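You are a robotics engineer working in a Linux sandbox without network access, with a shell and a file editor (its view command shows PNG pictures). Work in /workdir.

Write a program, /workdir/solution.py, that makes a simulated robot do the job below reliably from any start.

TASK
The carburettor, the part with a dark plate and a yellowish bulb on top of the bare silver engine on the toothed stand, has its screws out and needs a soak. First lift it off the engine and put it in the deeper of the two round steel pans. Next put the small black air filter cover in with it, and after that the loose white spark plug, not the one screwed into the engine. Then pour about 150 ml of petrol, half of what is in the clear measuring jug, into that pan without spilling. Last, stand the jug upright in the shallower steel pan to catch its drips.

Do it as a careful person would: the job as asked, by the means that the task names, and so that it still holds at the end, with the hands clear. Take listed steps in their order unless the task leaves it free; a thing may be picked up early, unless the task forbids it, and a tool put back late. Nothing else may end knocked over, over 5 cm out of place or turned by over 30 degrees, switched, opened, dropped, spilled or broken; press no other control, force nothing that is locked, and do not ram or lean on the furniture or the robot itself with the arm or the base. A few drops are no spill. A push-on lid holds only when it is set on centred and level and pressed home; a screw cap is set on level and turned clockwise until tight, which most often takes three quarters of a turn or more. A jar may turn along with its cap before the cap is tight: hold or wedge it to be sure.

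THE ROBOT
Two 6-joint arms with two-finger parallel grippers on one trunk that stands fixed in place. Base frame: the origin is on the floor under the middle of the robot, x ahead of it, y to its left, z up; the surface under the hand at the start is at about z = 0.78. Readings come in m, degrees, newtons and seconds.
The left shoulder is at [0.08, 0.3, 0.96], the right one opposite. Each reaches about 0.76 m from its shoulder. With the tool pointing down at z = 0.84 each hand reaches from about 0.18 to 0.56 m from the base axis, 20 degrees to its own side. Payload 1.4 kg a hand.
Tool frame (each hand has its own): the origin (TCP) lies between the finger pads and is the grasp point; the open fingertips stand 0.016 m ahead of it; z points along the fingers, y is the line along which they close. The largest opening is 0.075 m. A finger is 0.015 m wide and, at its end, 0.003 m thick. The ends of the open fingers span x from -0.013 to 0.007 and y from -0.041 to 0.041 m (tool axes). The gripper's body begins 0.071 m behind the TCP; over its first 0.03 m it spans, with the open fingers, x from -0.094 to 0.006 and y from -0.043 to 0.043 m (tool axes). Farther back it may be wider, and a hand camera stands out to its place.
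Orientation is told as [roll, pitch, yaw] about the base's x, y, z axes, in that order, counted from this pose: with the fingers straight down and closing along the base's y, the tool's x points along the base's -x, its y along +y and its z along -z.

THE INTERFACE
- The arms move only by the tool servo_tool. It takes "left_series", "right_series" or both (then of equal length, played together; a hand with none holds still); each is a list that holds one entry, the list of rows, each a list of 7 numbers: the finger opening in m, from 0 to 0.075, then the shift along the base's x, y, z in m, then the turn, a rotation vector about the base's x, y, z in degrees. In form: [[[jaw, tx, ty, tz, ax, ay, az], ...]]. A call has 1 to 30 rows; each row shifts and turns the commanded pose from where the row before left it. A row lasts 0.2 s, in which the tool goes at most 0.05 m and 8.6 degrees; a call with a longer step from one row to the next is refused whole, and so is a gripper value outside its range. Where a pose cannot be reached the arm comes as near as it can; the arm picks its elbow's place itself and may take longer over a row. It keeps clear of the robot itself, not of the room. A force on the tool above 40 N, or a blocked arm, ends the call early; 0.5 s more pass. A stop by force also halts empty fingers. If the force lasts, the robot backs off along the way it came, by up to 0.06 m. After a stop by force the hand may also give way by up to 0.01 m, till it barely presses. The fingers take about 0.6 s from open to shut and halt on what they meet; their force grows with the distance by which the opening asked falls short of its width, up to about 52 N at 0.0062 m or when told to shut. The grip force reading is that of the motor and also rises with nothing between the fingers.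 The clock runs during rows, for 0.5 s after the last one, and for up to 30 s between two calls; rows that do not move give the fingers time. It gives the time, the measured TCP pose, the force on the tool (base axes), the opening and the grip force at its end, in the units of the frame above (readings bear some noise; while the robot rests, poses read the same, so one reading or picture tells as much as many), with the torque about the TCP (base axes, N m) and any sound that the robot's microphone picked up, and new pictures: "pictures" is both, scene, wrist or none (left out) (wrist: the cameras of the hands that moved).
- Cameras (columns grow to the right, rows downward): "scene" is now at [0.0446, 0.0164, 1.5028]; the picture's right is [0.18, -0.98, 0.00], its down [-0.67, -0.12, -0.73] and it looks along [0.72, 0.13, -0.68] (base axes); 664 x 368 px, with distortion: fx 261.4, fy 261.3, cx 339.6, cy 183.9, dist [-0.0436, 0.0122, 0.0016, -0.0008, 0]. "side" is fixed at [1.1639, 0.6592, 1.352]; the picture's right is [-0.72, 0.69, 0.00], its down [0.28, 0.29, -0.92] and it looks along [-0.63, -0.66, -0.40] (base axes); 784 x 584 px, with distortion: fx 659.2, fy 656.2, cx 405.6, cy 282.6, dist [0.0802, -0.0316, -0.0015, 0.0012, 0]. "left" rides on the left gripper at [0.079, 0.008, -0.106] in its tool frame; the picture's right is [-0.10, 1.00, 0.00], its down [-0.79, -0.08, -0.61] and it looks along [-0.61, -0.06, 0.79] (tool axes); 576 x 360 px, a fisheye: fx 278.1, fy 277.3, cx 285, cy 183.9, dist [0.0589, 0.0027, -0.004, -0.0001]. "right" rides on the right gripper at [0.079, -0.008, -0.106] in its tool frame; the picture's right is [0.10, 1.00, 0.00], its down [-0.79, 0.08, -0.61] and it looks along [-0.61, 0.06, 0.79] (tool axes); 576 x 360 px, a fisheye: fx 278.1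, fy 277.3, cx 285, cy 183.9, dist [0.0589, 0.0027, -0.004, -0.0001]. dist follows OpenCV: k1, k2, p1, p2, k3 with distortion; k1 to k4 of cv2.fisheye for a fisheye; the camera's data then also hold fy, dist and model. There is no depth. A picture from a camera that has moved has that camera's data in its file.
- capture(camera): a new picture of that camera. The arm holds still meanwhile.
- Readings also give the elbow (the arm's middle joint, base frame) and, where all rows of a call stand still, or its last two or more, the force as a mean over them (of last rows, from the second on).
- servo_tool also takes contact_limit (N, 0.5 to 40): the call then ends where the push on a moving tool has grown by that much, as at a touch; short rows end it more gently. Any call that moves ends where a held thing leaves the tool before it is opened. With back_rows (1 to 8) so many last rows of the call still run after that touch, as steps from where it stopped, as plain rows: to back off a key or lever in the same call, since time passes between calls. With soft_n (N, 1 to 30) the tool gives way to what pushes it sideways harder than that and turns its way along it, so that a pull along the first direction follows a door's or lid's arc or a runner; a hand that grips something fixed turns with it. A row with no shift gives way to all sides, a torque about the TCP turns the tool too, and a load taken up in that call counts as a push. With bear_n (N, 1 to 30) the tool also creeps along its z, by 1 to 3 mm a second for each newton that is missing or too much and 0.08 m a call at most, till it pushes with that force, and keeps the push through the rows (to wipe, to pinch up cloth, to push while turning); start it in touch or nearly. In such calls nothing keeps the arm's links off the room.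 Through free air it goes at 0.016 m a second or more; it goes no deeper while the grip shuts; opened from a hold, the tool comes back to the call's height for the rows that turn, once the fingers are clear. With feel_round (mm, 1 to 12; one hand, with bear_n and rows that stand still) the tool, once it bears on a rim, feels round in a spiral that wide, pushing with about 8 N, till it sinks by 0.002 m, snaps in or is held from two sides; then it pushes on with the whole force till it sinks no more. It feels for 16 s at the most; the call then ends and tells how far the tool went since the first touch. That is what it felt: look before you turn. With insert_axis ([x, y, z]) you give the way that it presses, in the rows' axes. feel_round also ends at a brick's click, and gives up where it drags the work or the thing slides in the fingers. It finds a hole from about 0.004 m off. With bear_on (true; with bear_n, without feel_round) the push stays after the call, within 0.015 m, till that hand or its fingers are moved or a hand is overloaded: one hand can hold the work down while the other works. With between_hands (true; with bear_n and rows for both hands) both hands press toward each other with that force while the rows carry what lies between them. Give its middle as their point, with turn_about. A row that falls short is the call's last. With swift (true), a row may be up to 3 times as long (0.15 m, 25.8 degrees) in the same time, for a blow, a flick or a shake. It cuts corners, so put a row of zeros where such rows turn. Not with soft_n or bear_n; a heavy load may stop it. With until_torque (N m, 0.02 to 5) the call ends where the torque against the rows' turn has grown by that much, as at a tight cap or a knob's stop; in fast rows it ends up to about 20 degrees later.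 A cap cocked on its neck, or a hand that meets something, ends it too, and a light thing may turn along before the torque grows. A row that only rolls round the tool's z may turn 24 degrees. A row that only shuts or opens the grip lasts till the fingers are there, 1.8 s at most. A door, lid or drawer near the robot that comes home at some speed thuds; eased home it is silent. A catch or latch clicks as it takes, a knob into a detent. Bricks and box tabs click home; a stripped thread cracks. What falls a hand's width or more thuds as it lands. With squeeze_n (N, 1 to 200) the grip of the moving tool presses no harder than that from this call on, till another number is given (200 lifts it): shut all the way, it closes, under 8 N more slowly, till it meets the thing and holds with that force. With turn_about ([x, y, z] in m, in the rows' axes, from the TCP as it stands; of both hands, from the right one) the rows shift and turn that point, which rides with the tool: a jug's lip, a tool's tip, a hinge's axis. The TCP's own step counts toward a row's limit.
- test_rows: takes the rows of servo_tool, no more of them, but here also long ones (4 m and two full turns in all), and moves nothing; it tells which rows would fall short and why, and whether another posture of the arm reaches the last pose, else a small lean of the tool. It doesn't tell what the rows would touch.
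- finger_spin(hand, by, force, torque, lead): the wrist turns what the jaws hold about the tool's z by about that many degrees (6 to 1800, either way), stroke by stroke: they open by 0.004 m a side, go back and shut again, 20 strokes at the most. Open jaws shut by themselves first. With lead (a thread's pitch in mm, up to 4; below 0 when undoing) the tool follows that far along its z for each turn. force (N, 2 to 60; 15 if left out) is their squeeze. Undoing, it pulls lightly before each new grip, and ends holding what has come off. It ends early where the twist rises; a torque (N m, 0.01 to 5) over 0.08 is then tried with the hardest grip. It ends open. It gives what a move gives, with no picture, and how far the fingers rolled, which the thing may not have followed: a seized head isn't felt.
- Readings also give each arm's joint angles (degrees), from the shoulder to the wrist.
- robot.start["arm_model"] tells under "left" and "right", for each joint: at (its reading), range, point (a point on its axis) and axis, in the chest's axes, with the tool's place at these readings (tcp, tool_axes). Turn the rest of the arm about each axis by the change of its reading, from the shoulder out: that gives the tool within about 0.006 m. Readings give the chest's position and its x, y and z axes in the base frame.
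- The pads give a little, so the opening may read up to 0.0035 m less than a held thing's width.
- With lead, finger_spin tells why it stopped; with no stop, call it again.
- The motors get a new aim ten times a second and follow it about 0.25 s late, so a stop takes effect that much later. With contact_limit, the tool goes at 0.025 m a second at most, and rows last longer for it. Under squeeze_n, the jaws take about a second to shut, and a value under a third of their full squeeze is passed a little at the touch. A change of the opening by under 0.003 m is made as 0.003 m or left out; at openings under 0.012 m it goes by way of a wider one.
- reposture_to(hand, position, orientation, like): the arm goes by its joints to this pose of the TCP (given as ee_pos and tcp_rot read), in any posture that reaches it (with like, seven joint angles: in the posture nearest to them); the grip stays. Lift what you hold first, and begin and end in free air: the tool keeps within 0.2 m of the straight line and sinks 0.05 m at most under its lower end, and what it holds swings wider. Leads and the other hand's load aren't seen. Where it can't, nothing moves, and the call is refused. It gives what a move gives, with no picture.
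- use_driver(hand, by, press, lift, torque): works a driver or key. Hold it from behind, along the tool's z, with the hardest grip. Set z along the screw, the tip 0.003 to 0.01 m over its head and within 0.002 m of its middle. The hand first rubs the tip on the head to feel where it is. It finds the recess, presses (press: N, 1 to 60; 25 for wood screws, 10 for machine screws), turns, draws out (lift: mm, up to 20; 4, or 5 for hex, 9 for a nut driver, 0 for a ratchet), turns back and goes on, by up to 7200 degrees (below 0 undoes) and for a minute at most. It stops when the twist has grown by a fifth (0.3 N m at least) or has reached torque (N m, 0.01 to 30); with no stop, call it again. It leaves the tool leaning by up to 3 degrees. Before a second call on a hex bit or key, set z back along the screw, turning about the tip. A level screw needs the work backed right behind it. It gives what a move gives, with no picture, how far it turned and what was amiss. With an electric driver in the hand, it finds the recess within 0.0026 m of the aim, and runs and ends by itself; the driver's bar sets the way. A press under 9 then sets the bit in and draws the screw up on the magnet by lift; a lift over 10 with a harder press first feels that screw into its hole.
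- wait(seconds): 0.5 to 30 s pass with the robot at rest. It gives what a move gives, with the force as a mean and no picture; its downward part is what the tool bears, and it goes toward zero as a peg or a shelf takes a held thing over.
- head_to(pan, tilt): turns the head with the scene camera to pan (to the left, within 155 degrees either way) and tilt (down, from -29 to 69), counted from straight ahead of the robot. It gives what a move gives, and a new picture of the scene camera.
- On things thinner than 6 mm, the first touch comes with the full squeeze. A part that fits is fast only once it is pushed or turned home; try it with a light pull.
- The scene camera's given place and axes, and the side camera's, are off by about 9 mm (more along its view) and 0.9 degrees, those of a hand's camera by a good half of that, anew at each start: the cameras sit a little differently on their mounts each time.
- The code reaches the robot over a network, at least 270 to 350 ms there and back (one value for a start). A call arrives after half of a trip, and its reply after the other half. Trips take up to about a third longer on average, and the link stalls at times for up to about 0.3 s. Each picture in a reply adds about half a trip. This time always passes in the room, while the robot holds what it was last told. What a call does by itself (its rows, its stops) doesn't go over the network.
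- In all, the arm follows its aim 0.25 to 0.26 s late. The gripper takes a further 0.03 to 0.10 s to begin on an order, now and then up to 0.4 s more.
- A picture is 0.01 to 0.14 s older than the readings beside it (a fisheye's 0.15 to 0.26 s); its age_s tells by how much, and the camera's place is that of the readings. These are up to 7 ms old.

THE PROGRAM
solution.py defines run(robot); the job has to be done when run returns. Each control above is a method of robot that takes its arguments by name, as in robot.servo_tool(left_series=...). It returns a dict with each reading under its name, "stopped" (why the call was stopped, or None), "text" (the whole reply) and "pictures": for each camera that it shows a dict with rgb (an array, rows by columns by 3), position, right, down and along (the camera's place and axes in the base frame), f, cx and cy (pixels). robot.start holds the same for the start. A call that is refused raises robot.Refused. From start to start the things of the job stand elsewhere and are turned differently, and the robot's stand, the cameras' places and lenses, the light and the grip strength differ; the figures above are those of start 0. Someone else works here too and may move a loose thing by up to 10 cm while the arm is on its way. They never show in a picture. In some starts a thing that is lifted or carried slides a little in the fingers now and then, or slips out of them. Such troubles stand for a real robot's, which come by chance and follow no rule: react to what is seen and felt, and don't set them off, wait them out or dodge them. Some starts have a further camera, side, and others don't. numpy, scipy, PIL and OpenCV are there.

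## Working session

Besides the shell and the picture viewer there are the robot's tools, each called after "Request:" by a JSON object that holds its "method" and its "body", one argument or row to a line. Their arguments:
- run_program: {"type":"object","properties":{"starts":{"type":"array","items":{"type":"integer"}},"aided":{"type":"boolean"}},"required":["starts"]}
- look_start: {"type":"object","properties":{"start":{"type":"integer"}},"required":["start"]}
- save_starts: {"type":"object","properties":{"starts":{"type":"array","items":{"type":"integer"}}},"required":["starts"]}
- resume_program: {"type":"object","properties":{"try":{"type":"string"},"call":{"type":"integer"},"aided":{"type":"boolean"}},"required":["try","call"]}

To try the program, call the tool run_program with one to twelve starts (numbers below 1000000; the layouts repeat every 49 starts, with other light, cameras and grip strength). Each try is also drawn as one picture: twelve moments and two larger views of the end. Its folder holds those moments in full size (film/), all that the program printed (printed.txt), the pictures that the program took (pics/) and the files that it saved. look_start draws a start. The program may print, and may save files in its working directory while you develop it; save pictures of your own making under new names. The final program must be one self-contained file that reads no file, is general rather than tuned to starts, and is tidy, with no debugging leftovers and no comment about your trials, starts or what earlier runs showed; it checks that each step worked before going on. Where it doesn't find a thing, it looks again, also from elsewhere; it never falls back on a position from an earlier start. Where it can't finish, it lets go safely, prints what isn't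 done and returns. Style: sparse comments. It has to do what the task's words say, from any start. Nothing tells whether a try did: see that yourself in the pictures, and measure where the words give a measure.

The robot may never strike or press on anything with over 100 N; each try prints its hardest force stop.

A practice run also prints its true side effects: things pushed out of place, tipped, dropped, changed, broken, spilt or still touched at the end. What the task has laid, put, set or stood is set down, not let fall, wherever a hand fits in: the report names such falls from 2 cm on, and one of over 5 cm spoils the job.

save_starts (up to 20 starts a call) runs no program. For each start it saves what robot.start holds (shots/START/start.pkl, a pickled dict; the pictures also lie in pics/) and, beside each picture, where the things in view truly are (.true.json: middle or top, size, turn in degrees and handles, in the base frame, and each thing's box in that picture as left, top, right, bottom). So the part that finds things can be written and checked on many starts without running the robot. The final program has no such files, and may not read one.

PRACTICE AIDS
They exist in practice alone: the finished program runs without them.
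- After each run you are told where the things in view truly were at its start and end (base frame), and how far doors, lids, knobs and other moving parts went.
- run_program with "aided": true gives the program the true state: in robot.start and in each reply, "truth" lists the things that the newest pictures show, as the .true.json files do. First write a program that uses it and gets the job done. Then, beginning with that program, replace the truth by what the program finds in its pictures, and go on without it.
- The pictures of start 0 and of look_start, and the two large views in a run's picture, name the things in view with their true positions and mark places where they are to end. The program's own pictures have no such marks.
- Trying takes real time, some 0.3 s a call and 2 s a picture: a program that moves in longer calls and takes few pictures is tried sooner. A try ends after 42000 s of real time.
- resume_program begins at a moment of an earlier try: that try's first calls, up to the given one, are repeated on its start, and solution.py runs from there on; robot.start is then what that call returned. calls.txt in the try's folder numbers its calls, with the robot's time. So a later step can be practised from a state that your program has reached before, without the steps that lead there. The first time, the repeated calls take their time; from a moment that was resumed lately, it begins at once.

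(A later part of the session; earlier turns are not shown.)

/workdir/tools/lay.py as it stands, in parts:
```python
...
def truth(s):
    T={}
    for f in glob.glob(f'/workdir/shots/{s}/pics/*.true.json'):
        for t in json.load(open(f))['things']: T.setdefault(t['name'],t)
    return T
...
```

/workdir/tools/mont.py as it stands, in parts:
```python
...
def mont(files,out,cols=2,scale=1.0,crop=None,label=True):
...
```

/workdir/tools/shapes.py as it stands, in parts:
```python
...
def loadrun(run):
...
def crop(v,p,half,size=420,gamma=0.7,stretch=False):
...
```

```bash
cd /workdir && cat src/a_geom.py src/b_calib.py
```

```text
import math
import time

import cv2
import numpy as np
from scipy import ndimage, optimize
from scipy.sparse import csgraph
from scipy.spatial.transform import Rotation

UP = np.array([0.0, 0.0, 1.0])
DOWN_POSE = np.diag([-1.0, 1.0, -1.0])


def unit(v):
    v = np.asarray(v, float)
    return v / max(np.linalg.norm(v), 1e-12)


def rot(vec):
    return cv2.Rodrigues(np.asarray(vec, float).reshape(3, 1))[0]


def rotvec(R):
    return Rotation.from_matrix(R).as_rotvec()


def rot_z(deg):
    return rot(UP * math.radians(deg))


def heading(deg):
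    return np.array([math.cos(math.radians(deg)), math.sin(math.radians(deg)), 0.0])


def bearing(v):
    return math.degrees(math.atan2(v[1], v[0]))


def wrap(deg, period=360.0):
    return (deg + period / 2) % period - period / 2


def pose(R=np.eye(3), p=(0, 0, 0)):
    T = np.eye(4)
    T[:3, :3], T[:3, 3] = R, p
    return T


def inv(T):
    return pose(T[:3, :3].T, -T[:3, :3].T @ T[:3, 3])


def apply(T, pts):
    return np.asarray(pts, float) @ T[:3, :3].T + T[:3, 3]


def shifted(T, d):
    return pose(T[:3, :3], T[:3, 3] + d)


def blend(A, B, s):
    return pose(rot(s * rotvec(B[:3, :3] @ A[:3, :3].T)) @ A[:3, :3], A[:3, 3] + s * (B[:3, 3] - A[:3, 3]))


def gap(A, B):
    """Distance (m) and angle (degrees) between two poses."""
    return (float(np.linalg.norm(A[:3, 3] - B[:3, 3])),
            math.degrees(np.linalg.norm(rotvec(B[:3, :3] @ A[:3, :3].T))))


def tool_axes(azimuth, lean=0.0, roll=0.0):
    """Fingers lean from straight down towards the azimuth, then roll about themselves."""
    return rot_z(azimuth) @ rot([0, -math.radians(lean), 0]) @ DOWN_POSE @ rot_z(roll)


def turns(axis, angles):
    """Rotations about one axis by an array of angles."""
    x, y, z = axis
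    K = np.array([[0, -z, y], [z, 0, -x], [-y, x, 0]])
    angles = np.asarray(angles)[..., None, None]
    return np.eye(3) + np.sin(angles) * K + (1 - np.cos(angles)) * (K @ K)


def angle_about(axis, a, b):
    return np.arctan2(np.cross(a, b) @ axis, b @ a - (a @ axis) * (b @ axis))


class Kinematics:
    """One arm's chain, from the model that the robot reports. Takes single values or arrays of them."""

    JOINTS = [0, 1, 3, 4, 5, 6]

    def __init__(self, model, chest):
        j = self.JOINTS
        self.at = np.radians(model["at"])[j]
        self.low, self.high = np.radians(model["range"])[j].T
        self.points = apply(chest, np.array(model["point"])[j])
        self.axes = np.array([unit(a) for a in np.array(model["axis"])[j] @ chest[:3, :3].T])
        axes = Rotation.from_matrix(np.array(model["tool_axes"]).T).as_matrix()
        self.home = chest @ pose(axes, model["tcp"])
        wrist = self.points[4] + self.axes[4] * ((self.points[5] - self.points[4]) @ self.axes[4])
        self.points[4] = wrist
        self.wrist = apply(inv(self.home), wrist)
        self.out = np.cross(self.axes[1], UP)
        links = np.diff(self.points[1:5], axis=0)
        self.lengths = np.hypot(links @ self.out, links[:, 2])
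        self.slopes = np.arctan2(links @ self.out, links[:, 2])

    def frames(self, q):
        """The tool's pose, and each joint's place and the turn of the link after it."""
        q = np.asarray(q, float)
        R, t = np.eye(3), np.zeros(q.shape[:-1] + (3,))
        points, links = [], []
        for i in range(6):
            points.append(R @ self.points[i] + t)
            R = R @ turns(self.axes[i], q[..., i] - self.at[i])
            links.append(R)
            t = points[i] - R @ self.points[i]
        T = np.zeros(q.shape[:-1] + (4, 4))
        T[..., :3, :3], T[..., :3, 3], T[..., 3, 3] = R @ self.home[:3, :3], R @ self.home[:3, 3] + t, 1
        return T, points, links

    def forward(self, q):
        return self.frames(q)[0]

    def solve(self, T):
        """Joint angles with the elbow up; NaN where the arm is too short."""
        R = T[..., :3, :3]
        wrist = R @ self.wrist + T[..., :3, 3] - self.points[0]
        swing = angle_about(self.axes[0], self.out, wrist)
        back = turns(self.axes[0], -swing)
        wrist = (back @ wrist[..., None])[..., 0] + self.points[0] - self.points[1]
        R = back @ R
        hand = np.arctan2(R[..., 2] @ self.out, R[..., 2, 2]) % (2 * np.pi)
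        a, b, c = self.lengths
        r, z = wrist @ self.out - c * np.sin(hand), wrist[..., 2] - c * np.cos(hand)
        with np.errstate(invalid="ignore"):
            bend = np.arccos((r * r + z * z - a * a - b * b) / (2 * a * b))
        upper = np.arctan2(r, z) - np.arctan2(b * np.sin(bend), a + b * np.cos(bend))
        pitch = np.stack([upper, upper + bend, hand], -1) - self.slopes % (2 * np.pi)
        pitch[..., 0] = (pitch[..., 0] + np.pi) % (2 * np.pi) - np.pi
        R = turns(self.axes[1], -pitch[..., 2]) @ R
        yaw = angle_about(self.axes[4], self.home[:3, 2], R[..., 2])
        roll = angle_about(self.axes[5], self.home[:3, 0], (turns(self.axes[4], -yaw) @ R)[..., 0])
        return self.at + np.stack([swing, pitch[..., 0], pitch[..., 1] - pitch[..., 0],
                                   pitch[..., 2] - pitch[..., 1], yaw, roll], -1)

    def room(self, q):
        """Degrees left to the nearest joint limit, the stretched elbow counting as one."""
        bend = q[..., 2] - self.at[2] + self.slopes[1] - self.slopes[0]
        left = np.minimum(np.minimum(q - self.low, self.high - q).min(-1), bend - math.radians(14))
        return np.degrees(np.nan_to_num(left, nan=-1.0))


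class View:
    """A picture with its camera; pose maps camera axes (right, down, along) to the base frame."""

    def __init__(self, picture):
        self.rgb = np.asarray(picture["rgb"], np.uint8)
        self.h, self.w = self.rgb.shape[:2]
        axes = np.array([picture["right"], picture["down"], picture["along"]]).T
        self.pose = pose(Rotation.from_matrix(axes).as_matrix(), picture["position"])
        self.told = self.pose.copy()
        self.f = np.array([picture["f"], picture.get("fy", picture["f"])])
        self.c = np.array([picture["cx"], picture["cy"]])
        self.dist = np.r_[np.asarray(picture.get("dist", []), float), np.zeros(5)][:5]
        self.fisheye = picture.get("model") == "fisheye"

    @property
    def eye(self):
        return self.pose[:3, 3]

    def _bend(self, x, y):
        k1, k2, p1, p2, k3 = self.dist
        r2 = np.minimum(x * x + y * y, 4.0)
        g = 1 + r2 * (k1 + r2 * (k2 + r2 * k3))
        return x * g + 2 * p1 * x * y + p2 * (r2 + 2 * x * x), y * g + p1 * (r2 + 2 * y * y) + 2 * p2 * x * y

    def _swell(self, a):
        k, a2 = self.dist, a * a
        return 1 + a2 * (k[0] + a2 * (k[1] + a2 * (k[2] + a2 * k[3])))

    def pixels(self, local):
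        x, y, z = local[..., 0], local[..., 1], local[..., 2]
        if self.fisheye:
            r = np.maximum(np.hypot(x, y), 1e-9)
            a = np.minimum(np.arctan2(r, z), 1.6)
            s = a * self._swell(a) / r
            x, y = x * s, y * s
        else:
            z = np.maximum(z, 1e-4)
            x, y = self._bend(x / z, y / z)
        return np.stack([x, y], -1) * self.f + self.c

    def project(self, pts, T=None):
        T = self.pose if T is None else T
        return self.pixels((np.asarray(pts, float) - T[:3, 3]) @ T[:3, :3])

    def local_rays(self, px):
        d = (np.asarray(px, float) - self.c) / self.f
        u, v = d[..., 0], d[..., 1]
        if self.fisheye:
            r = np.maximum(np.hypot(u, v), 1e-9)
            a = r
            for _ in range(8):
                a = r / self._swell(a)
            return np.stack([u * np.sin(a) / r, v * np.sin(a) / r, np.cos(a)], -1)
        x, y = u, v
        for _ in range(10):
            bx, by = self._bend(x, y)
            x, y = x + u - bx, y + v - by
        rays = np.stack([x, y, np.ones_like(x)], -1)
        return rays / np.linalg.norm(rays, axis=-1, keepdims=True)

    def rays(self, px):
        return self.local_rays(px) @ self.pose[:3, :3].T

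    def at_height(self, px, z):
        d = self.rays(px)
        return self.eye + d * ((z - self.eye[2]) / np.minimum(d[..., 2], -1e-3))[..., None]

    def inside(self, px, margin=2):
        return ((px[..., 0] > margin) & (px[..., 0] < self.w - 1 - margin)
                & (px[..., 1] > margin) & (px[..., 1] < self.h - 1 - margin))
from a_geom import *
BENCH = 0.78
JAW = 0.075
SIDES = ("left", "right")
TIP_APEX = np.array([[0.0062, -0.0390, 0.016], [0.0062, 0.0390, 0.016]])


def twist(x):
    return pose(rot(x[:3]), x[3:6])


def sample(image, px, mode=cv2.INTER_LINEAR):
    px = np.asarray(px, np.float32)
    flat = px if px.ndim == 3 else px.reshape(1, -1, 2)
    out = cv2.remap(image, flat[..., 0], flat[..., 1], mode, borderMode=cv2.BORDER_REPLICATE)
    return out.reshape(px.shape[:-1] + image.shape[2:])


def texture(image, valid, fine=1.0, coarse=5.0):
    """Band-passed brightness and warmth, of equal contrast in light and shade."""
    log = np.log(image.astype(np.float32) + 12)
    w = valid.astype(np.float32)
    both = np.dstack([log.mean(2), 1.5 * (log[..., 0] - log[..., 2])]) * w[..., None]

    def blur(s):
        return cv2.GaussianBlur(both, (0, 0), s) / np.maximum(cv2.GaussianBlur(w, (0, 0), s), 1e-3)[..., None]

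    band = (blur(fine) - blur(coarse)) * w[..., None]
    return band / (np.sqrt(cv2.GaussianBlur((band ** 2).sum(2), (0, 0), coarse)) + 0.01)[..., None]


def peak_offset(a, b, c):
    return (a - c) / min(2 * (a + c - 2 * b), -1e-9)


def finger_outline(opening):
    """Points of the two fingers and of the gripper's body, in tool axes."""
    parts = []
    for s in (-1, 1):
        y = opening / 2
        parts.append([[x, s * (y + dy), z] for x, dy, z in (
            (0.007, 0, 0.016), (-0.002, 0, 0.016), (0.007, 0.003, 0.016), (-0.013, 0, 0.0), (0.007, 0.008, -0.012),
            (-0.050, 0, -0.055), (0.007, 0, -0.062), (0.007, 0.024, -0.043), (0.007, 0.027, -0.068),
            (-0.050, 0.027, -0.068), (0.007, 0.0, -0.080))])
    parts.append([[x, y, z] for x in (-0.094, 0.007) for y in (-0.043, 0, 0.043) for z in (-0.062, -0.10)])
    return [np.array(p) for p in parts]


class Shot(View):
    """A hand camera's picture with the readings it was taken at."""

    def __init__(self, picture, side, q, read, opening):
        super().__init__(picture)
        self.side, self.q, self.read, self.opening = side, q, read, opening
        self.own = np.zeros(6)
        self.links = None
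        self.hidden = []
        self.tool = read

    def clear(self, grow=4):
        """Mask of the pixels that the gripper, and what it holds, leave free."""
        mask = np.ones((self.h, self.w), np.uint8)
        for part in finger_outline(self.opening) + self.hidden:
            a, b = np.triu_indices(len(part), 1)
            px = self.project(apply(self.tool, np.vstack([part, (part[a] + part[b]) / 2])))
            cv2.fillConvexPoly(mask, cv2.convexHull(np.round(px).astype(np.int32)), 0)
        cols, rows = np.meshgrid(np.arange(self.w), np.arange(self.h))
        mask[np.hypot(cols - self.c[0], rows - self.c[1]) > 1.14 * self.f[0]] = 0
        return cv2.erode(mask, np.ones((2 * grow + 1,) * 2, np.uint8))


class Calibration:
    """Finds where the cameras and fingers truly are, by matching the bench's grain between the cameras."""

    HEAD_SIGMA = np.r_[np.radians([0.5] * 3), 0.006, 0.006, 0.010]
    # joint zeros, arm foot, camera mount, give of the joints under load
    ARM_SIGMA = np.r_[np.radians([0.3, 0.4, 0.4, 3.0, 2.5, 2.0]), 0.03, 0.03, 0.03,
                      np.radians([0.7] * 3), 0.004, 0.004, 0.005, np.radians([0.4, 0.3, 0.4])]
    OWN_SIGMA = np.r_[np.radians([0.2] * 3), [0.0007] * 3]

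    def __init__(self, chains, overview):
        self.chains, self.overview = chains, overview
        self.head = np.zeros(6)
        self.arm = {s: np.zeros(len(self.ARM_SIGMA)) for s in SIDES}
        self.shots = {s: [] for s in SIDES}
        self.mount, self.tips, self.maps = {}, {}, {}

    def slip(self, side, q, x):
        """How far each joint truly stands from its reading."""
        chain = self.chains[side]
        T, points, links = chain.frames(q)
        out = links[0] @ chain.out
        slip = np.zeros(np.shape(q)) + x[:6]
        for k, arm in enumerate((0.4, 0.3, 0.2)):
            slip[..., k + 1] += x[15 + k] * ((T[..., :3, 3] - points[k + 1]) * out).sum(-1) / arm
        return slip

    def true_frames(self, side, q, x=None):
        x = self.arm[side] if x is None else x
        T, points, links = self.chains[side].frames(q + self.slip(side, q, x))
        T[..., :3, 3] += x[6:9]
        return T, [p + x[6:9] for p in points], links

    def true_tool(self, side, q, x=None):
        return self.true_frames(side, q, x)[0]

    def tool_at(self, side, q, read):
        return self.true_tool(side, q) @ inv(self.chains[side].forward(q)) @ read

    def joints_for(self, side, T):
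        """Joint readings at which the tool truly stands at T."""
        T, x = np.array(T), self.arm[side]
        T[..., :3, 3] -= x[6:9]
        q = self.chains[side].solve(T)
        return q - self.slip(side, q - x[:6], x)

    def place(self, view):
        if isinstance(view, Shot):
            self.mount.setdefault(view.side, inv(view.read) @ view.told)
            view.tool = self.tool_at(view.side, view.q, view.read) @ twist(view.own)
            view.pose = view.tool @ self.mount[view.side] @ twist(self.arm[view.side][9:15])
        else:
            view.pose = view.told @ twist(self.head)
        return view

    def bench_map(self, cell):
        if cell not in self.maps:
            xs, ys = np.arange(0.15, 1.2, cell), np.arange(-1.0, 1.0, cell)
            grid = np.dstack(np.meshgrid(xs, ys, indexing="ij") + (np.full((len(xs), len(ys)), BENCH),))
            px = self.place(self.overview).project(grid)
            valid = self.overview.inside(px)
            self.maps[cell] = grid, px, valid, texture(sample(self.overview.rgb, px, cv2.INTER_CUBIC), valid)
        return self.maps[cell]

    def link(self, shot, cell, reach, half=12):
        """Pairs spots of the bench in a hand's picture with the head camera's rays to them."""
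        grid, head_px, known, chart = self.bench_map(cell)
        self.place(shot)
        i0, j0 = np.maximum((shot.eye[:2] - 0.55 - grid[0, 0, :2]) / cell, 0).astype(int)
        box = np.s_[i0:i0 + int(1.1 / cell), j0:j0 + int(1.1 / cell)]
        grid, head_px, known, chart = grid[box], head_px[box], known[box], chart[box]
        px = shot.project(grid)
        away = np.linalg.norm(grid - shot.eye, axis=-1)
        valid = (shot.inside(px) & (away < min(0.65, 4 * (shot.eye[2] - BENCH)))
                 & (sample(shot.clear(10), px, cv2.INTER_NEAREST) > 0))
        seen = texture(sample(cv2.GaussianBlur(shot.rgb, (0, 0), 0.7), px), valid)
        whole = cv2.blur((valid & known).astype(np.float32), (2 * half + 1,) * 2) > 0.9
        r = int(reach / cell)
        m = half + r
        here, there = [], []
        for i in range(m, valid.shape[0] - m, half - 2):
            for j in range(m, valid.shape[1] - m, half - 2):
                if not whole[i, j]:
                    continue
                fit = cv2.matchTemplate(chart[i - m:i + m + 1, j - m:j + m + 1],
                                        seen[i - half:i + half + 1, j - half:j + half + 1], cv2.TM_CCORR_NORMED)
                _, best, _, (b, a) = cv2.minMaxLoc(fit)
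                if best > 0.5 and 0 < a < 2 * r and 0 < b < 2 * r:
                    here.append(px[i, j])
                    there.append([j + b - r + peak_offset(*fit[a, b - 1:b + 2]),
                                  i + a - r + peak_offset(*fit[a - 1:a + 2, b])])
        shot.links = None
        if len(here) >= 12:
            keep = np.unique(np.linspace(0, len(here) - 1, 160).astype(int))
            where = np.array(there)[keep, ::-1].T
            there = np.stack([ndimage.map_coordinates(head_px[..., k], where, order=1) for k in (0, 1)], -1)
            shot.links = self.overview.local_rays(there), np.array(here)[keep]

    def misfit(self, shot, camera, head):
        rays, px = shot.links
        rays = rays @ head[:3, :3].T
        spots = head[:3, 3] + rays * ((BENCH - head[2, 3]) / rays[:, 2:])
        return shot.project(spots, camera) - px

    def find_tips(self, side):
        shots = [s for s in self.shots[side] if s.opening > JAW - 0.001]
        grey = np.median([s.rgb.mean(2) for s in shots], 0).astype(np.float32)
        found = []
        for x, y in shots[0].project(TIP_APEX, self.mount[side]).astype(int):
            patch = cv2.resize(grey[y - 30:y + 42, x - 36:x + 36], None, fx=4, fy=4, interpolation=cv2.INTER_CUBIC)
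            dark = np.percentile(patch[-40:], 15)
            light = np.median(patch[:120])
            for _ in range(2):
                labels = ndimage.label(ndimage.binary_opening(patch < (dark + light) / 2, np.ones((5, 5))))[0]
                rows, cols = np.nonzero(labels == np.bincount(labels[-8][labels[-8] > 0], minlength=2).argmax())
                if len(rows) < 500 or rows.min() < 24:
                    return
                top = rows.min()
                col = cols[rows < top + 6].mean()
                light = np.median(patch[top - 22:top - 10, max(int(col) - 16, 0):int(col) + 16])
            found.append([x - 36 + (col + 0.5) / 4 - 0.5, y - 30 + top / 4 - 0.5])
        self.tips[side] = np.array(found)

    def adjust(self, sides, scales, free_head=True):
        shots = {s: [v for v in self.shots[s] if v.links is not None] for s in sides}
        slack = {v: inv(self.chains[s].forward(v.q)) @ v.read for s in sides for v in shots[s]}
        n = len(self.ARM_SIGMA)

        def residuals(z, scale):
            head = self.overview.told @ twist(z[:6] * self.HEAD_SIGMA if free_head else self.head)
            out = [z]
            for k, s in enumerate(sides):
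                x = z[6 + k * n:6 + (k + 1) * n] * self.ARM_SIGMA
                mount = self.mount[s] @ twist(x[9:15])
                chain = self.chains[s]
                out.append((self.true_tool(s, chain.at, x) - chain.home)[:3, 3] / 0.002)
                for v in shots[s]:
                    e = self.misfit(v, self.true_tool(s, v.q, x) @ slack[v] @ mount, head)
                    e2 = (e ** 2).sum(1, keepdims=True) / scale ** 2 + 1e-9
                    out.append((e * np.sqrt(np.log1p(e2) / e2)).ravel() * 0.4 / max(1.0, scale / 2))
                if s in self.tips:
                    out.append((self.shots[s][0].project(TIP_APEX, mount) - self.tips[s]).ravel() / 0.4)
            return np.concatenate(out)

        z = np.concatenate([self.head / self.HEAD_SIGMA] + [self.arm[s] / self.ARM_SIGMA for s in sides])
        for scale in scales:
            z = optimize.least_squares(residuals, z, args=(scale,), method="lm", max_nfev=8 * len(z), ftol=1e-4).x
        if free_head:
            self.head = z[:6] * self.HEAD_SIGMA
            self.maps = {}
        for k, s in enumerate(sides):
            self.arm[s] = z[6 + k * n:6 + (k + 1) * n] * self.ARM_SIGMA

    def refine(self, shot, give=1.0):
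        """Adds what the arm's model leaves over for one picture. Gives the number of spots that agree."""
        shot.own = np.zeros(6)
        self.place(shot)
        if shot.links is None:
            return 0
        tool, mount, head = shot.tool, inv(shot.tool) @ shot.pose, self.place(self.overview).pose

        def residuals(z, scale):
            e = self.misfit(shot, tool @ twist(z * self.OWN_SIGMA * give) @ mount, head)
            e2 = (e ** 2).sum(1, keepdims=True) / scale ** 2 + 1e-9
            return np.r_[z, (e * np.sqrt(np.log1p(e2) / e2)).ravel() * 0.7]

        z = np.zeros(6)
        for scale in (3.0, 1.0):
            z = optimize.least_squares(residuals, z, args=(scale,), method="lm").x
        shot.own = z * self.OWN_SIGMA * give
        good = int((np.linalg.norm(self.misfit(shot, self.place(shot).pose, head), axis=1) < 1.2).sum())
        if good < 15:
            shot.own = np.zeros(6)
            self.place(shot)
        return good

    def solve(self):
        """Fits both arms and the head to the pictures so far. Gives each arm's count of well matched pictures."""
        for side in SIDES:
            for shot in self.shots[side]:
                shot.own = np.zeros(6)
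                self.link(shot, 0.004, 0.07, half=10)
            self.find_tips(side)
            self.adjust([side], (25, 10, 4), free_head=False)
        for cell, reach, scales in ((0.003, 0.024, (4, 2)), (0.002, 0.010, (1.5,))):
            for side in SIDES:
                for shot in self.shots[side]:
                    self.link(shot, cell, reach)
            self.adjust(SIDES, scales)
        return {side: sum(self.refine(shot) > 40 for shot in self.shots[side]) for side in SIDES}
```

```bash
cd /workdir && cat src/c_arm.py src/d_plan.py exp/e3.py exp/wrap.py tools/build.py
```

```text
from b_calib import *


class Trouble(Exception):
    """A step that cannot be finished."""


class Rig:
    """The robot, its newest readings and its calibration."""

    def __init__(self, robot):
        self.robot = robot
        self.now = start = robot.start
        chest = pose(np.array(start["chest axes"]).T, start["chest position"])
        chains = {s: Kinematics(start["arm_model"][s], chest) for s in SIDES}
        self.cal = Calibration(chains, None)
        self.left, self.right = Arm(self, "left"), Arm(self, "right")

    def call(self, name, **args):
        reply = getattr(self.robot, name)(**args)
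        if "left_ee_pos" in reply:
            self.now = reply
        return reply

    def head_view(self, pan=None, tilt=None):
        reply = self.call("capture", camera="scene") if pan is None else self.call("head_to", pan=pan, tilt=tilt)
        return self.cal.place(View(reply["pictures"]["scene"]))


class Arm:
    """Moves one hand to true poses. Rows shift the command, so the sag already taken up stays taken up."""

    def __init__(self, rig, side):
        self.rig, self.side, self.cal = rig, side, rig.cal
        self.chain = rig.cal.chains[side]
        self.jaw = self.width
        self.held = None

    def reading(self, name):
        return self.rig.now[f"{self.side}_{name}"]

    @property
    def q(self):
        return np.radians(self.reading("joint angles"))[Kinematics.JOINTS]

    @property
    def width(self):
        return self.reading("width")

    @property
    def read(self):
        return pose(Rotation.from_euler("xyz", self.reading("tcp_rot"), degrees=True).as_matrix() @ DOWN_POSE,
                    self.reading("ee_pos"))

    @property
    def tool(self):
        return self.cal.tool_at(self.side, self.q, self.read)

    @property
    def foot(self):
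        return self.chain.points[0]

    def rows(self, start, stops, step, turn):
        rows = []
        for stop in stops:
            far, angle = gap(start, stop)
            n = max(1, math.ceil(max(far / step, angle / turn)))
            move = np.r_[stop[:3, 3] - start[:3, 3], np.degrees(rotvec(stop[:3, :3] @ start[:3, :3].T))] / n
            rows += [[self.jaw] + move.tolist()] * n
            start = stop
        return rows

    def send(self, rows, **options):
        """Plays rows. Gives the reason if they were stopped."""
        for i in range(0, len(rows), 30):
            reply = self.rig.call("servo_tool", **{f"{self.side}_series": [rows[i:i + 30]]}, **options)
            if reply["stopped"]:
                return reply["stopped"]
        return None

    def play(self, path, step=0.035, turn=6.0, **options):
        """Follows a list of joint readings."""
        return self.send(self.rows(self.read, [self.chain.forward(q) for q in path], step, turn), **options)

    def nudge(self, T, gain=1.0, **options):
        """Shifts the command by what the tool lacks of the true pose T."""
        here, read = self.tool, self.read
        return self.send(self.rows(read, [blend(here, T, gain) @ inv(here) @ read], 0.01, 3.0), **options)

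    def settle(self, T, near=0.001, angle=0.4, tries=8):
        for _ in range(tries):
            far, off = gap(self.tool, T)
            if far < near and off < angle:
                return True
            if self.nudge(T, 0.9):
                break
        return False

    def grip(self, opening, **options):
        self.jaw = float(np.clip(opening, 0.0, JAW))
        return self.send([[self.jaw] + [0.0] * 6] * 2, **options)

    def shoot(self, locate=True):
        picture = self.rig.call("capture", camera=self.side)["pictures"][self.side]
        shot = self.cal.place(Shot(picture, self.side, self.q, self.read, self.width))
        if self.held is not None:
            shot.hidden = [self.held]
        if locate:
            self.cal.link(shot, 0.002, 0.012)
            self.cal.refine(shot)
        return shot
from c_arm import *


def hand_balls(opening):
    """The gripper and its camera as balls (x, y, z, radius) in tool axes."""
    balls = []
    for s in (-1, 1):
        balls += [(x, s * (opening / 2 + r), z, r) for x, z, r in (
            (0.005, 0.014, 0.002), (-0.001, 0.014, 0.002), (0.004, 0.003, 0.003), (-0.009, 0.002, 0.003),
            (0.002, -0.009, 0.005), (-0.018, -0.012, 0.005), (0.0, -0.023, 0.008), (-0.030, -0.028, 0.007),
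            (-0.003, -0.041, 0.012), (-0.025, -0.046, 0.011), (-0.050, -0.048, 0.009), (-0.005, -0.060, 0.015),
            (-0.035, -0.062, 0.014), (-0.062, -0.063, 0.013), (-0.085, -0.064, 0.012))]
    balls += [(x, y, -0.084, 0.018) for x in (-0.010, -0.044, -0.078) for y in (-0.028, 0.0, 0.028)]
    balls += [(-0.044, 0, z, 0.035) for z in (-0.115, -0.145, -0.175)]
    balls += [(x, 0, -0.114, 0.011) for x in (0.0, 0.02, 0.04, 0.06)] + [(0.085, 0, -0.114, 0.022)]
    return np.array(balls)


def arm_balls(arm, q, opening=None, held=None):
    """Centres and radii of the balls of the hand, a held thing and the arm, for an array of joint readings."""
    T, points, links = arm.cal.true_frames(arm.side, q)
    balls = hand_balls(arm.jaw if opening is None else opening)
    if held is not None:
        balls = np.vstack([balls, np.c_[held, np.zeros(len(held))]])
    centres = balls[:, :3] @ np.swapaxes(T[:, :3, :3], 1, 2) + T[:, None, :3, 3]
    outward = links[3] @ (arm.chain.axes[4] * np.sign(arm.chain.axes[4] @ arm.chain.out))
    elbow, bend, wrist = points[2:5]
    rest = [wrist + 0.06 * outward, bend + 0.02 * outward] + [bend + s * (elbow - bend) for s in np.linspace(0, 1, 6)]
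    radii = np.r_[balls[:, 3], 0.043, 0.043, 0.047, 0.04, 0.04, 0.04, 0.045, 0.055]
    return np.concatenate([centres, np.stack(rest, 1)], 1), radii


def box_distance(p, low, high):
    d = np.maximum(np.asarray(low) - p, p - np.asarray(high))
    return np.linalg.norm(np.maximum(d, 0), axis=-1) + np.minimum(d.max(-1), 0)


def solid_distance(solid, p):
    """Signed distance from points to a box, a drum or a flared wall about z."""
    kind, a, b = solid[:3]
    if kind == "box":
        return box_distance(p, a, b)
    p = np.stack([np.hypot(p[..., 0], p[..., 1]), p[..., 2]], -1)
    if kind == "drum":
        return box_distance(p, (-a, b[0]), (a, b[1]))
    p, run = p - a, np.subtract(b, a)
    return np.linalg.norm(p - np.clip(p @ run / (run @ run), 0, 1)[..., None] * run, axis=-1) - solid[3]


class World:
    """What the arms must keep clear of: each entry is a pose and solids in that pose's axes."""

    def __init__(self):
        self.things = {
            "bench": (np.eye(4), [("box", (0.15, -2, 0), (3, 2, BENCH))]),
            "trunk": (np.eye(4), [("box", (-0.2, -0.42, 0.7), (0.12, 0.42, 0.9)), ("drum", 0.04, (0.8, 1.6))])}

    def distance(self, points, skip=()):
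        best = np.full(points.shape[:-1], 1.0)
        for name, (T, solids) in self.things.items():
            if name not in skip:
                local = apply(inv(T), points)
                for solid in solids:
                    best = np.minimum(best, solid_distance(solid, local))
        return best

    def clearance(self, arm, q, opening=None, held=None, skip=()):
        """Least gap for each row of joint readings; -1 where they are out of range."""
        q = np.atleast_2d(q)
        ok = arm.chain.room(q) > 0
        gaps = np.full(len(q), -1.0)
        if ok.any():
            centres, radii = arm_balls(arm, q[ok], opening, arm.held if held is None else held)
            gaps[ok] = (self.distance(centres, skip) - radii).min(1)
        return gaps

    def route(self, arm, goal, margin=0.03):
        """Joint readings that lead the arm to the goal round the things, or None."""
        start = np.clip(arm.q, arm.chain.low + 0.01, arm.chain.high - 0.01)
        weights = np.array([0.5, 0.5, 0.4, 0.25, 0.2, 0.12])
        ends = np.array([start, goal])
        end_gaps = np.minimum(self.clearance(arm, ends), margin) - 0.002

        def leg(a, b):
            n = max(1, math.ceil(np.linalg.norm((b - a) * weights) / 0.02))
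            return a + (b - a) * np.arange(1, n + 1)[:, None] / n

        def free(qs):
            near = np.linalg.norm((qs[:, None] - ends) * weights, axis=-1)
            return self.clearance(arm, qs) >= np.minimum((end_gaps + 0.15 * near).min(1), margin)

        if free(leg(start, goal)).all():
            return leg(start, goal)
        rng = np.random.default_rng(0)
        for count in (60, 200):
            centres = start + (goal - start) * rng.choice([0, 0, 0.3, 0.5, 0.7, 1, 1], 4 * count)[:, None]
            spread = rng.normal(size=centres.shape) * rng.uniform(0.05, 0.45, (len(centres), 1))
            nodes = centres + spread - np.abs(spread[:, 1:2]) * [0, 0.6, 0.4, 0, 0, 0]
            nodes = np.vstack([ends, nodes[free(nodes) & (arm.chain.room(nodes) > 4)][:count]])
            cost = np.linalg.norm((nodes[:, None] - nodes) * weights, axis=-1) + 0.03
            known = set()
            for _ in range(400):
                before = csgraph.dijkstra(cost, indices=0, return_predecessors=True)[1]
                if before[1] < 0:
                    break
                stops = [1]
                while stops[0]:
                    stops.insert(0, before[stops[0]])
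                for a, b in zip(stops, stops[1:]):
                    if (a, b) not in known and not free(leg(nodes[a], nodes[b])).all():
                        cost[a, b] = cost[b, a] = 0
                        break
                    known.add((a, b))
                else:
                    legs = [leg(nodes[a], nodes[b]) for a, b in zip(stops, stops[1:])]
                    return np.vstack([np.vstack([qs, qs[-1:]]) for qs in legs])[:-1]
        return None

    def travel(self, arm, T, margin=0.03):
        path = self.route(arm, arm.cal.joints_for(arm.side, T), margin)
        return path is not None and not arm.play(path)


def aimed(point, far, azimuth, lean, roll=0.0):
    """The tool's pose from which its camera sees the point just past the fingertips."""
    R = tool_axes(azimuth, lean, roll)
    return pose(R, point - R @ (np.array([0.08, 0, -0.106]) + far * np.array([-0.39, 0, 0.92])))


def line(A, B, step=0.012, turn=3.0):
    far, angle = gap(A, B)
    n = max(1, math.ceil(max(far / step, angle / turn)))
    return np.array([blend(A, B, (i + 1) / n) for i in range(n)])
def aided_world():
    w=World(); P=lambda n,z=None: pose(rot_z(TRUTH[n]['yaw']),TRUTH[n]['centre'][:2]+[BENCH])
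    w.things['engine']=(P('carburettor'),[('box',(-0.062,-0.105,0.14),(0.07,0.075,0.27)),('box',(-0.04,-0.055,0.25),(0.05,0.055,0.29)),('box',(0,0,0.17),(0.03,0.11,0.205)),('drum',0.12,(0,0.145)),('box',(-0.15,-0.04,0.15),(-0.05,0.08,0.25))])
    for n,r,hh in(('steel wash tin',0.085,0.06),('screw dish',0.078,0.042),('measuring jug',0.11,0.147),('air filter cover',0.055,0.03),('new spark plug',0.025,0.02)):
        if n in TRUTH: w.things[n]=(P(n),[('drum',r,(0,hh))])
    return w
SURVEY=[(25,0.42,0.99,0,8,0),(35,0.47,0.97,10,8,70),(20,0.50,1.03,0,28,-10),(30,0.38,1.0,-25,12,-70),(45,0.44,0.94,-15,0,30),(22,0.40,1.02,25,18,40),(28,0.42,0.97,-10,20,-45),(15,0.36,0.98,0,35,0)]
def main(robot):
    g=Rig(robot); w=aided_world()
    for a,sg in((g.left,1),(g.right,-1)):
        a.send(a.rows(a.read,[shifted(a.read,[-0.01,0,max(0.03,1.01-a.read[2,3])])],0.035,6))
        print(w.travel(a,pose(tool_axes(sg*60,10),[0.2,sg*0.52,1.03])))
    g.cal.overview=g.head_view(0,52); w=aided_world()
    def go(a,T,m=0.03):
        q=g.cal.joints_for(a.side,T)
        if a.chain.room(q)<2 or w.clearance(a,q)[0]<m: return False
        return w.travel(a,T)
    for a,sg in((g.left,1),(g.right,-1)):
        for az,r,z,daz,lean,roll in SURVEY:
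            if sg<0: az-=25
            for dz,dl in((0,0),(0,6),(0.03,12),(0.06,20)):
                if go(a,pose(tool_axes(sg*(az+daz),lean+dl,sg*roll),np.r_[a.foot[:2],z+dz]+heading(sg*az)*r),0.045):
                    g.cal.shots[a.side].append(a.shoot(False)); NOTES.append(('survey',len(LOG)-1)); break
    print(g.cal.solve())
    a=g.left; C=lambda n: np.array(TRUTH[n]['centre'])
    def views(a,n,L,up=0):
        k=0
        for d,daz,lean,roll in L:
            p=C(n)+UP*up; az0=bearing(p-a.foot)
            if go(a,aimed(p,d,az0+daz,lean,roll),0.02): a.shoot(False); NOTES.append((n,len(LOG)-1)); k+=1
        print(n,k,len(L))
    views(a,'air filter cover',[(0.22,0,0,0),(0.18,0,-12,0),(0.2,0,15,0),(0.18,0,0,60),(0.18,0,0,-60),(0.18,0,0,100),(0.18,0,0,-100),(0.18,-90,25,0),(0.18,-60,35,0),(0.18,60,30,0),(0.2,0,40,0),(0.18,0,-20,0)])
    views(a,'new spark plug',[(0.2,0,-12,0),(0.18,0,5,0),(0.18,0,-5,-60),(0.18,20,20,0)])
    for j in(0.04,0.012,0.075): a.grip(j); a.shoot(False); NOTES.append(('jaw',len(LOG)-1))
    views(a,'carburettor',[(0.2,-15,40,0),(0.17,-15,45,0),(0.18,-45,45,0),(0.18,25,45,0),(0.18,0,38,60),(0.18,0,38,-60),(0.2,0,30,0),(0.18,0,45,100),(0.18,0,45,-100),(0.18,0,62,0)],0.02)
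    go(a,pose(tool_axes(60,10),[0.2,0.52,1.03]))
    a=g.right
    views(a,'measuring jug',[(0.3,0,0,0),(0.3,0,15,0),(0.3,0,35,0),(0.3,35,35,0),(0.3,-35,35,0),(0.3,0,10,80),(0.3,0,10,-80),(0.26,0,50,0),(0.26,0,60,0),(0.26,-50,55,0),(0.26,40,55,0)])
    views(a,'steel wash tin',[(0.24,0,-8,0),(0.27,0,20,0),(0.24,0,0,-70),(0.24,0,45,0)])
    views(a,'screw dish',[(0.27,0,15,0),(0.24,0,35,0),(0.27,0,25,-50),(0.24,0,50,0)])
import pickle, traceback
np.set_printoptions(precision=4,suppress=True,linewidth=170)
LOG=[]; TRUTH={}; NOTES=[]
class Spy:
    def __init__(s,r):
        s.r=r; s.start=r.start; s.Refused=r.Refused; LOG.append(('start',{},r.start)); s.upd(r.start)
    def upd(s,o):
        for t in o.get('truth') or []: TRUTH[t['name']]=t
    def __getattr__(s,n):
        f=getattr(s.r,n)
        def g(**kw):
            o=f(**kw); LOG.append((n,kw,o)); s.upd(o)
            if o.get('stopped'): print(f'   [{len(LOG)-1}] stopped:',o['stopped'][:200])
            return o
        return g
_run=globals().get('run')
def run(robot):
    t=time.process_time()
    try: (globals().get('main') or _run)(Spy(robot))
    except Exception: print(traceback.format_exc())
    finally:
        pickle.dump(LOG,open('log.pkl','wb')); pickle.dump(NOTES,open('notes.pkl','wb')); print('cpu',round(time.process_time()-t),'calls',len(LOG))
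import sys,re,glob
def body(f):
    return ''.join(l for l in open(f) if not re.match(r'from [a-z]_\w+ import \*',l)).strip('\n')
parts=[body(f) for f in sorted(glob.glob('/workdir/src/[a-z]_*.py'))]
if len(sys.argv)>1:
    parts.append(body('/workdir/exp/wrap.py'))
    if sys.argv[1]!='log': parts.append(body(f'/workdir/exp/{sys.argv[1]}.py'))
open('/workdir/solution.py','w').write('\n\n\n'.join(parts)+'\n')
```

```bash
cd /workdir && cat tools/shapes.py tools/s2.py tools/tcal.py tools/mont.py tools/lay.py tools/tball.py; ls runs/006_start1 runs/006_start1/pics | head -80
```

```text
from tcal import *
from d_plan import *
def loadrun(run):
    f=f'runs/{run}/shots.pkl'
    if os.path.exists(f): return pickle.load(open(f,'rb'))
    log,c=setup(run); notes=pickle.load(open(f'runs/{run}/notes.pkl','rb'))
    S=[];T={}; tr=[]
    for n,k,o in log:
        for t in o.get('truth') or []: T[t['name']]=t
        tr.append(dict(T))
    for n,i in notes:
        o=dict(next(l[2] for l in log[i::-1] if 'left_ee_pos' in l[2])); o['pictures']=log[i][2]['pictures']; h=list(o['pictures'])[0]
        v=mkshot(o,h); v.name=n; v.truth=tr[i]; v.i=i; S.append(v)
        if n=='survey': c.shots[h].append(v)
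    c.solve()
    for v in S:
        if v.name!='survey': c.link(v,0.002,0.012); v.good=c.refine(v)
    c.maps={}; c.place(c.overview)
    pickle.dump((c,S),open(f,'wb')); return c,S
def crop(v,p,half,size=420,gamma=0.7,stretch=False):
    z=unit(p-v.eye); x=unit(np.cross(z,UP)); y=np.cross(z,x); f=size/2/(half/np.linalg.norm(p-v.eye))
    R=np.array([x,y,z]).T; u=(np.arange(size)-size/2)/f
    P=np.dstack(np.meshgrid(u,u)+(np.ones((size,size)),))@R.T+v.eye
    im=sample(v.rgb,v.project(P),cv2.INTER_CUBIC).astype(np.float32)
    if stretch: lo,hi=np.percentile(im,[8,92]); im=np.clip((im-lo)/(hi-lo)*200+30,0,255)
    im=(255*(im/255)**gamma).astype(np.uint8)[...,::-1].copy()
    def pr(Q):
        l=(np.asarray(Q)-v.eye)@R; return l[...,:2]/l[...,2:]*f+size/2
    return im,pr
def draw(im,px,col=(0,255,0),closed=True,dots=False):
    if dots:
        for p in px: cv2.circle(im,tuple(np.round(p).astype(int)),1,col,-1)
    else: cv2.polylines(im,[np.round(px*8).astype(np.int32)],closed,col,1,cv2.LINE_AA,3)
def tpose(t,z=None): return pose(rot_z(t['yaw']),t['centre'][:2]+[t['foot_top_z'][0] if z is None else z])
def circle(r,z,n=48,c=(0,0)): a=np.linspace(0,2*np.pi,n,endpoint=False); return np.c_[c[0]+r*np.cos(a),c[1]+r*np.sin(a),np.full(n,z)]
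if __name__=='__main__':
    for run in sys.argv[1:]:
        c,S=loadrun(run); show(c); print([getattr(v,'good',None) for v in S if v.name!='survey'])
from shapes import *
M,mok,poses=pickle.load(open('map.pkl','rb'))
for s in(1,9,30):
    v=View(pickle.load(open(f'shots/{s}/start.pkl','rb'))['pictures']['scene']); D=inv(v.told)@poses[s,'scene']; print(s,np.degrees(rotvec(D[:3,:3])).round(2),(D[:3,3]*1e3).round(1))
def rect(V,name,z,half=0.06,n=480,gamma=0.6):
    u=(np.arange(n)-n/2)*2*half/n; X,Y=np.meshgrid(u,-u); ims=[]
    for v in V:
        px=v.project(apply(tpose(v.truth[name]),np.dstack([X,Y,0*X+z]))); im=sample(v.rgb,px,cv2.INTER_CUBIC).astype(float)
        im[~v.inside(px)|(sample(v.clear(),px,cv2.INTER_NEAREST)==0)]=np.nan; ims.append(im)
    im=np.nan_to_num(np.nanmean(ims,0)); im=(255*(im/255)**gamma).astype(np.uint8)[...,::-1].copy()
    for k in np.arange(-half,half+1e-6,0.01):
        for j in np.arange(-half,half+1e-6,0.01): cv2.circle(im,(int(round((k+half)/2/half*n)),int(round((j+half)/2/half*n))),1 if abs(k)+abs(j)>1e-6 else 4,(0,255,255),-1)
    return im
if __name__=='__main__':
  import warnings; warnings.simplefilter('ignore')
  ims=[]
  for run in('006_start1','006_start9','006_start30'):
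    c,S=loadrun(run); ims.append(rect([v for v in S if v.name=='carburettor'][:-1],'carburettor',0.037))
  c,S=loadrun('006_start30')
  for z in(0.003,0.018,0.027): ims.append(rect([v for v in S if v.name=='air filter cover'],'air filter cover',z))
  mont(ims,'v/a.png',3)
from dev import *
from b_calib import *
def readpose(o,h): return pose(Rotation.from_euler('xyz',o[h+'_tcp_rot'],degrees=True).as_matrix()@DOWN_POSE,o[h+'_ee_pos'])
def mkshot(o,h): return Shot(o['pictures'][h],h,np.radians(o[h+'_joint angles'])[Kinematics.JOINTS],readpose(o,h),o[h+'_width'])
def setup(run):
    log=pickle.load(open(f'runs/{run}/log.pkl','rb')); st=log[0][2]
    chains={h:Kinematics(st['arm_model'][h],pose(np.array(st['chest axes']).T,st['chest position'])) for h in SIDES}
    ov=View([o for n,k,o in log if n=='head_to'][0]['pictures']['scene'])
    return log,Calibration(chains,ov)
def show(c):
    print('head',np.degrees(c.head[:3]).round(2),(c.head[3:]*1e3).round(1))
    for h in SIDES:
        x=c.arm[h]; print(h,'off',np.degrees(x[:6]).round(1),'base',(x[6:9]*1e3).round(1),'mount',np.degrees(x[9:12]).round(1),(x[12:15]*1e3).round(1),'give',np.degrees(x[15:]).round(2), 'tiperr',(c.shots[h][0].project(TIP_APEX,c.mount[h]@twist(x[9:15]))-c.tips[h]).ravel().round(1) if h in c.tips else None)
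if __name__=='__main__':
  for run in sys.argv[2:]:
    log,c=setup(run); N=int(sys.argv[1])
    S={h:[mkshot(o,h) for n,k,o in log[1:] if h in (o.get('pictures') or {})] for h in SIDES}
    for h in SIDES: c.shots[h]=S[h][:N]
    t=time.time(); print(run,c.solve(),time.time()-t); show(c)
    for h in SIDES:
        E=[];G=[]
        for v in S[h][N:]:
            c.link(v,0.002,0.012); G.append(c.refine(v,3)); E.append(np.r_[np.degrees(v.own[:3]),v.own[3:]*1e3])
        if E: print(h,'held-out rms',np.sqrt(np.mean(np.square(E),0)).round(2),G)
    mont([np.where(S[h][0].clear(0)[...,None]>0,S[h][0].rgb,S[h][0].rgb//2+np.uint8([0,80,0]))[...,::-1] for h in SIDES],'v/a.png',2)
import sys,cv2,numpy as np
def mont(files,out,cols=2,scale=1.0,crop=None,label=True):
    ims=[]
    for f in files:
        im=cv2.imread(f) if isinstance(f,str) else f
        if crop: im=im[crop[1]:crop[3],crop[0]:crop[2]]
        im=cv2.resize(im,None,fx=scale,fy=scale,interpolation=cv2.INTER_CUBIC if scale>1 else cv2.INTER_AREA)
        if label and isinstance(f,str): cv2.putText(im,'/'.join(f.split('/')[-3:]).replace('pics/',''),(3,12),0,0.42,(0,255,255),1)
        ims.append(im)
    h=max(i.shape[0] for i in ims); w=max(i.shape[1] for i in ims)
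    rows=(len(ims)+cols-1)//cols
    M=np.zeros((h*rows,w*cols,3),np.uint8)
    for k,i in enumerate(ims):
        M[(k//cols)*h:(k//cols)*h+i.shape[0],(k%cols)*w:(k%cols)*w+i.shape[1]]=i
    cv2.imwrite(out,M)
if __name__=='__main__':
    import argparse
    p=argparse.ArgumentParser(); p.add_argument('files',nargs='+'); p.add_argument('-o',default='/workdir/v/m.png'); p.add_argument('-c',type=int,default=2); p.add_argument('-s',type=float,default=1); p.add_argument('--crop',type=int,nargs=4)
    a=p.parse_args(); mont(a.files,a.o,a.c,a.s,a.crop)
import json,glob,os,pickle,numpy as np
def truth(s):
    T={}
    for f in glob.glob(f'/workdir/shots/{s}/pics/*.true.json'):
        for t in json.load(open(f))['things']: T.setdefault(t['name'],t)
    return T
if __name__=='__main__':
  names=set()
  for s in sorted(int(x) for x in os.listdir('shots')):
    T=truth(s); names|=set(T)
    st=pickle.load(open(f'shots/{s}/start.pkl','rb'))
    o=f"{s:2d} {'S' if 'side' in st['pictures'] else ' '} "
    for n in ['carburettor','sprocket engine stand','steel wash tin','air filter cover','new spark plug','measuring jug','screw dish']:
        t=T.get(n)
        o+= (f"{n.split()[-1][:4]} {t['centre'][0]:.2f},{t['centre'][1]:+.2f} {t['yaw']:+4.0f}|" if t else f"{n.split()[-1][:4]} ---------------|")
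    print(o, T['steel wash tin']['foot_top_z'][0], st['left_ee_pos'][2], st['chest position'])
  print(names)
from tcal import *
from d_plan import *
M,mok,poses=pickle.load(open('map.pkl','rb'))
class FakeArm: pass
def fake(c,h,jaw=0.075):
    a=FakeArm(); a.cal=c; a.side=h; a.chain=c.chains[h]; a.jaw=jaw; a.foot=a.chain.points[0]; a.held=None; return a
if __name__=='__main__':
  ims=[]
  for run,s in(('004_start0',0),('004_start27',27)):
    log,c=setup(run)
    for h in SIDES: c.shots[h]=[mkshot(o,h) for n,k,o in log[1:] if h in (o.get('pictures') or {})][:8]
    c.solve(); pickle.dump((c.head,c.arm),open(f'runs/{run}/cal.pkl','wb'))
    for cam,h in(('side','right'),('scene','right' if s==0 else 'left')):
        st=log[0][2]; v=View(st['pictures'][cam]); v.pose=poses[s,cam]
        if cam=='scene': c.place(v)
        a=fake(c,h); C,r=arm_balls(a,np.radians([st[h+'_joint angles']])[:,Kinematics.JOINTS]); px=v.project(C[0]); k=3 if cam=='side' else 4.5
        im=cv2.resize((255*(v.rgb[...,::-1]/255)**0.6).astype(np.uint8),None,fx=k,fy=k,interpolation=cv2.INTER_CUBIC)
        for p,rr,cc in zip(px,r,C[0]): cv2.circle(im,tuple(((p+.5)*k).astype(int)),int(rr*v.f[0]/((cc-v.eye)@v.pose[:3,2])*k),(0,255,0),1)
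        m=((px[:42].mean(0))*k).astype(int); ims.append(im[max(0,m[1]-380):m[1]+170,max(0,m[0]-250):m[0]+250])
  mont(ims,'v/a.png',2)
runs/006_start1:
calls.txt
film
film.png
log.pkl
notes.pkl
pics
printed.txt
shots.pkl
solution.py

runs/006_start1/pics:
000_left.json
000_left.png
000_right.json
000_right.png
000_scene.json
000_scene.png
000_side.json
000_side.png
007_scene.json
007_scene.png
010_left.json
010_left.png
012_left.json
012_left.png
015_left.json
015_left.png
018_left.json
018_left.png
020_left.json
020_left.png
023_left.json
023_left.png
025_left.json
025_left.png
028_left.json
028_left.png
032_right.json
032_right.png
035_right.json
035_right.png
037_right.json
037_right.png
040_right.json
040_right.png
043_right.json
043_right.png
045_right.json
045_right.png
048_right.json
048_right.png
050_right.json
050_right.png
053_left.json
053_left.png
055_left.json
055_left.png
058_left.json
058_left.png
061_left.json
061_left.png
065_left.json
065_left.png
069_left.json
069_left.png
073_left.json
073_left.png
075_left.json
075_left.png
078_left.json
078_left.png
080_left.json
080_left.png
082_left.json
082_left.png
085_left.json
085_left.png
087_left.json
087_left.png
```

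View /workdir/start0/pics/000_scene.png

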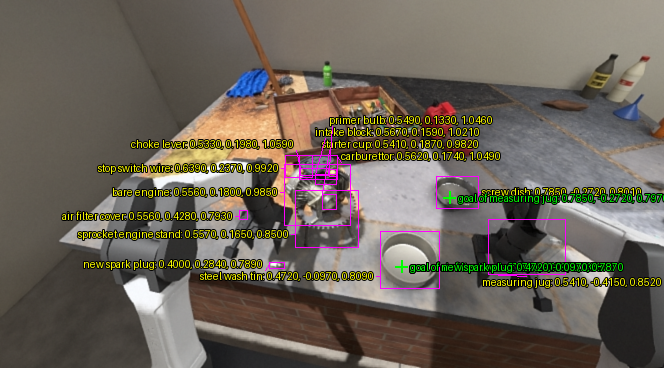

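View /workdir/start0/pics/000_side.png

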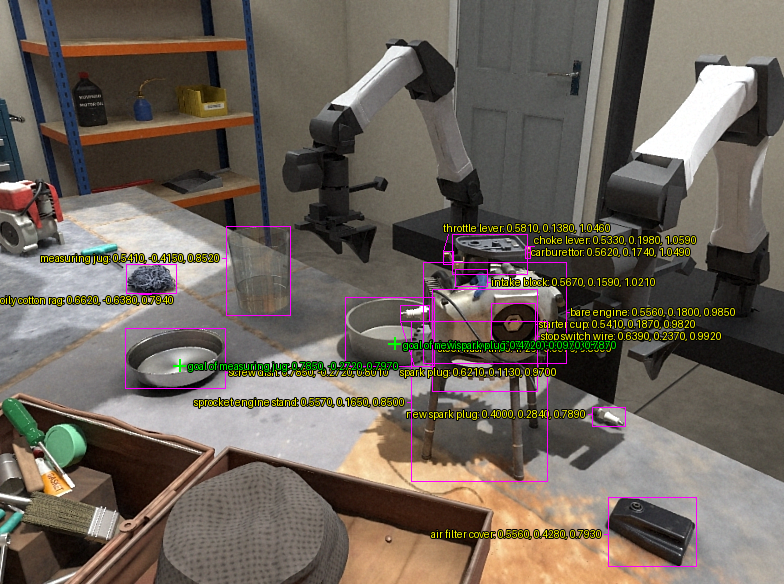

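```bash
cd /workdir && cat > tools/s3.py <<'E'
from shapes import *
c,S=loadrun(sys.argv[1])
V=[v for v in S if v.name=='measuring jug']
t=V[0].truth['measuring jug']; print(t)
ims=[]
for v in V[:12]:
    im,pr=crop(v,np.array(t['centre']),0.11,size=440,gamma=0.9)
    ims.append(im)
mont(ims,'v/a.png',4)
E
PYTHONPATH=src:tools python3 tools/s3.py 006_start30
```

```text
Traceback (most recent call last):
  File "/workdir/tools/s3.py", line 1, in <module>
    from shapes import *
  File "/workdir/tools/shapes.py", line 1, in <module>
    from tcal import *
  File "/workdir/tools/tcal.py", line 1, in <module>
    from dev import *
  File "/workdir/tools/dev.py", line 3, in <module>
    from a_geom import *
  File "/workdir/src/a_geom.py", line 4, in <module>
    import cv2
ModuleNotFoundError: No module named 'cv2'
```

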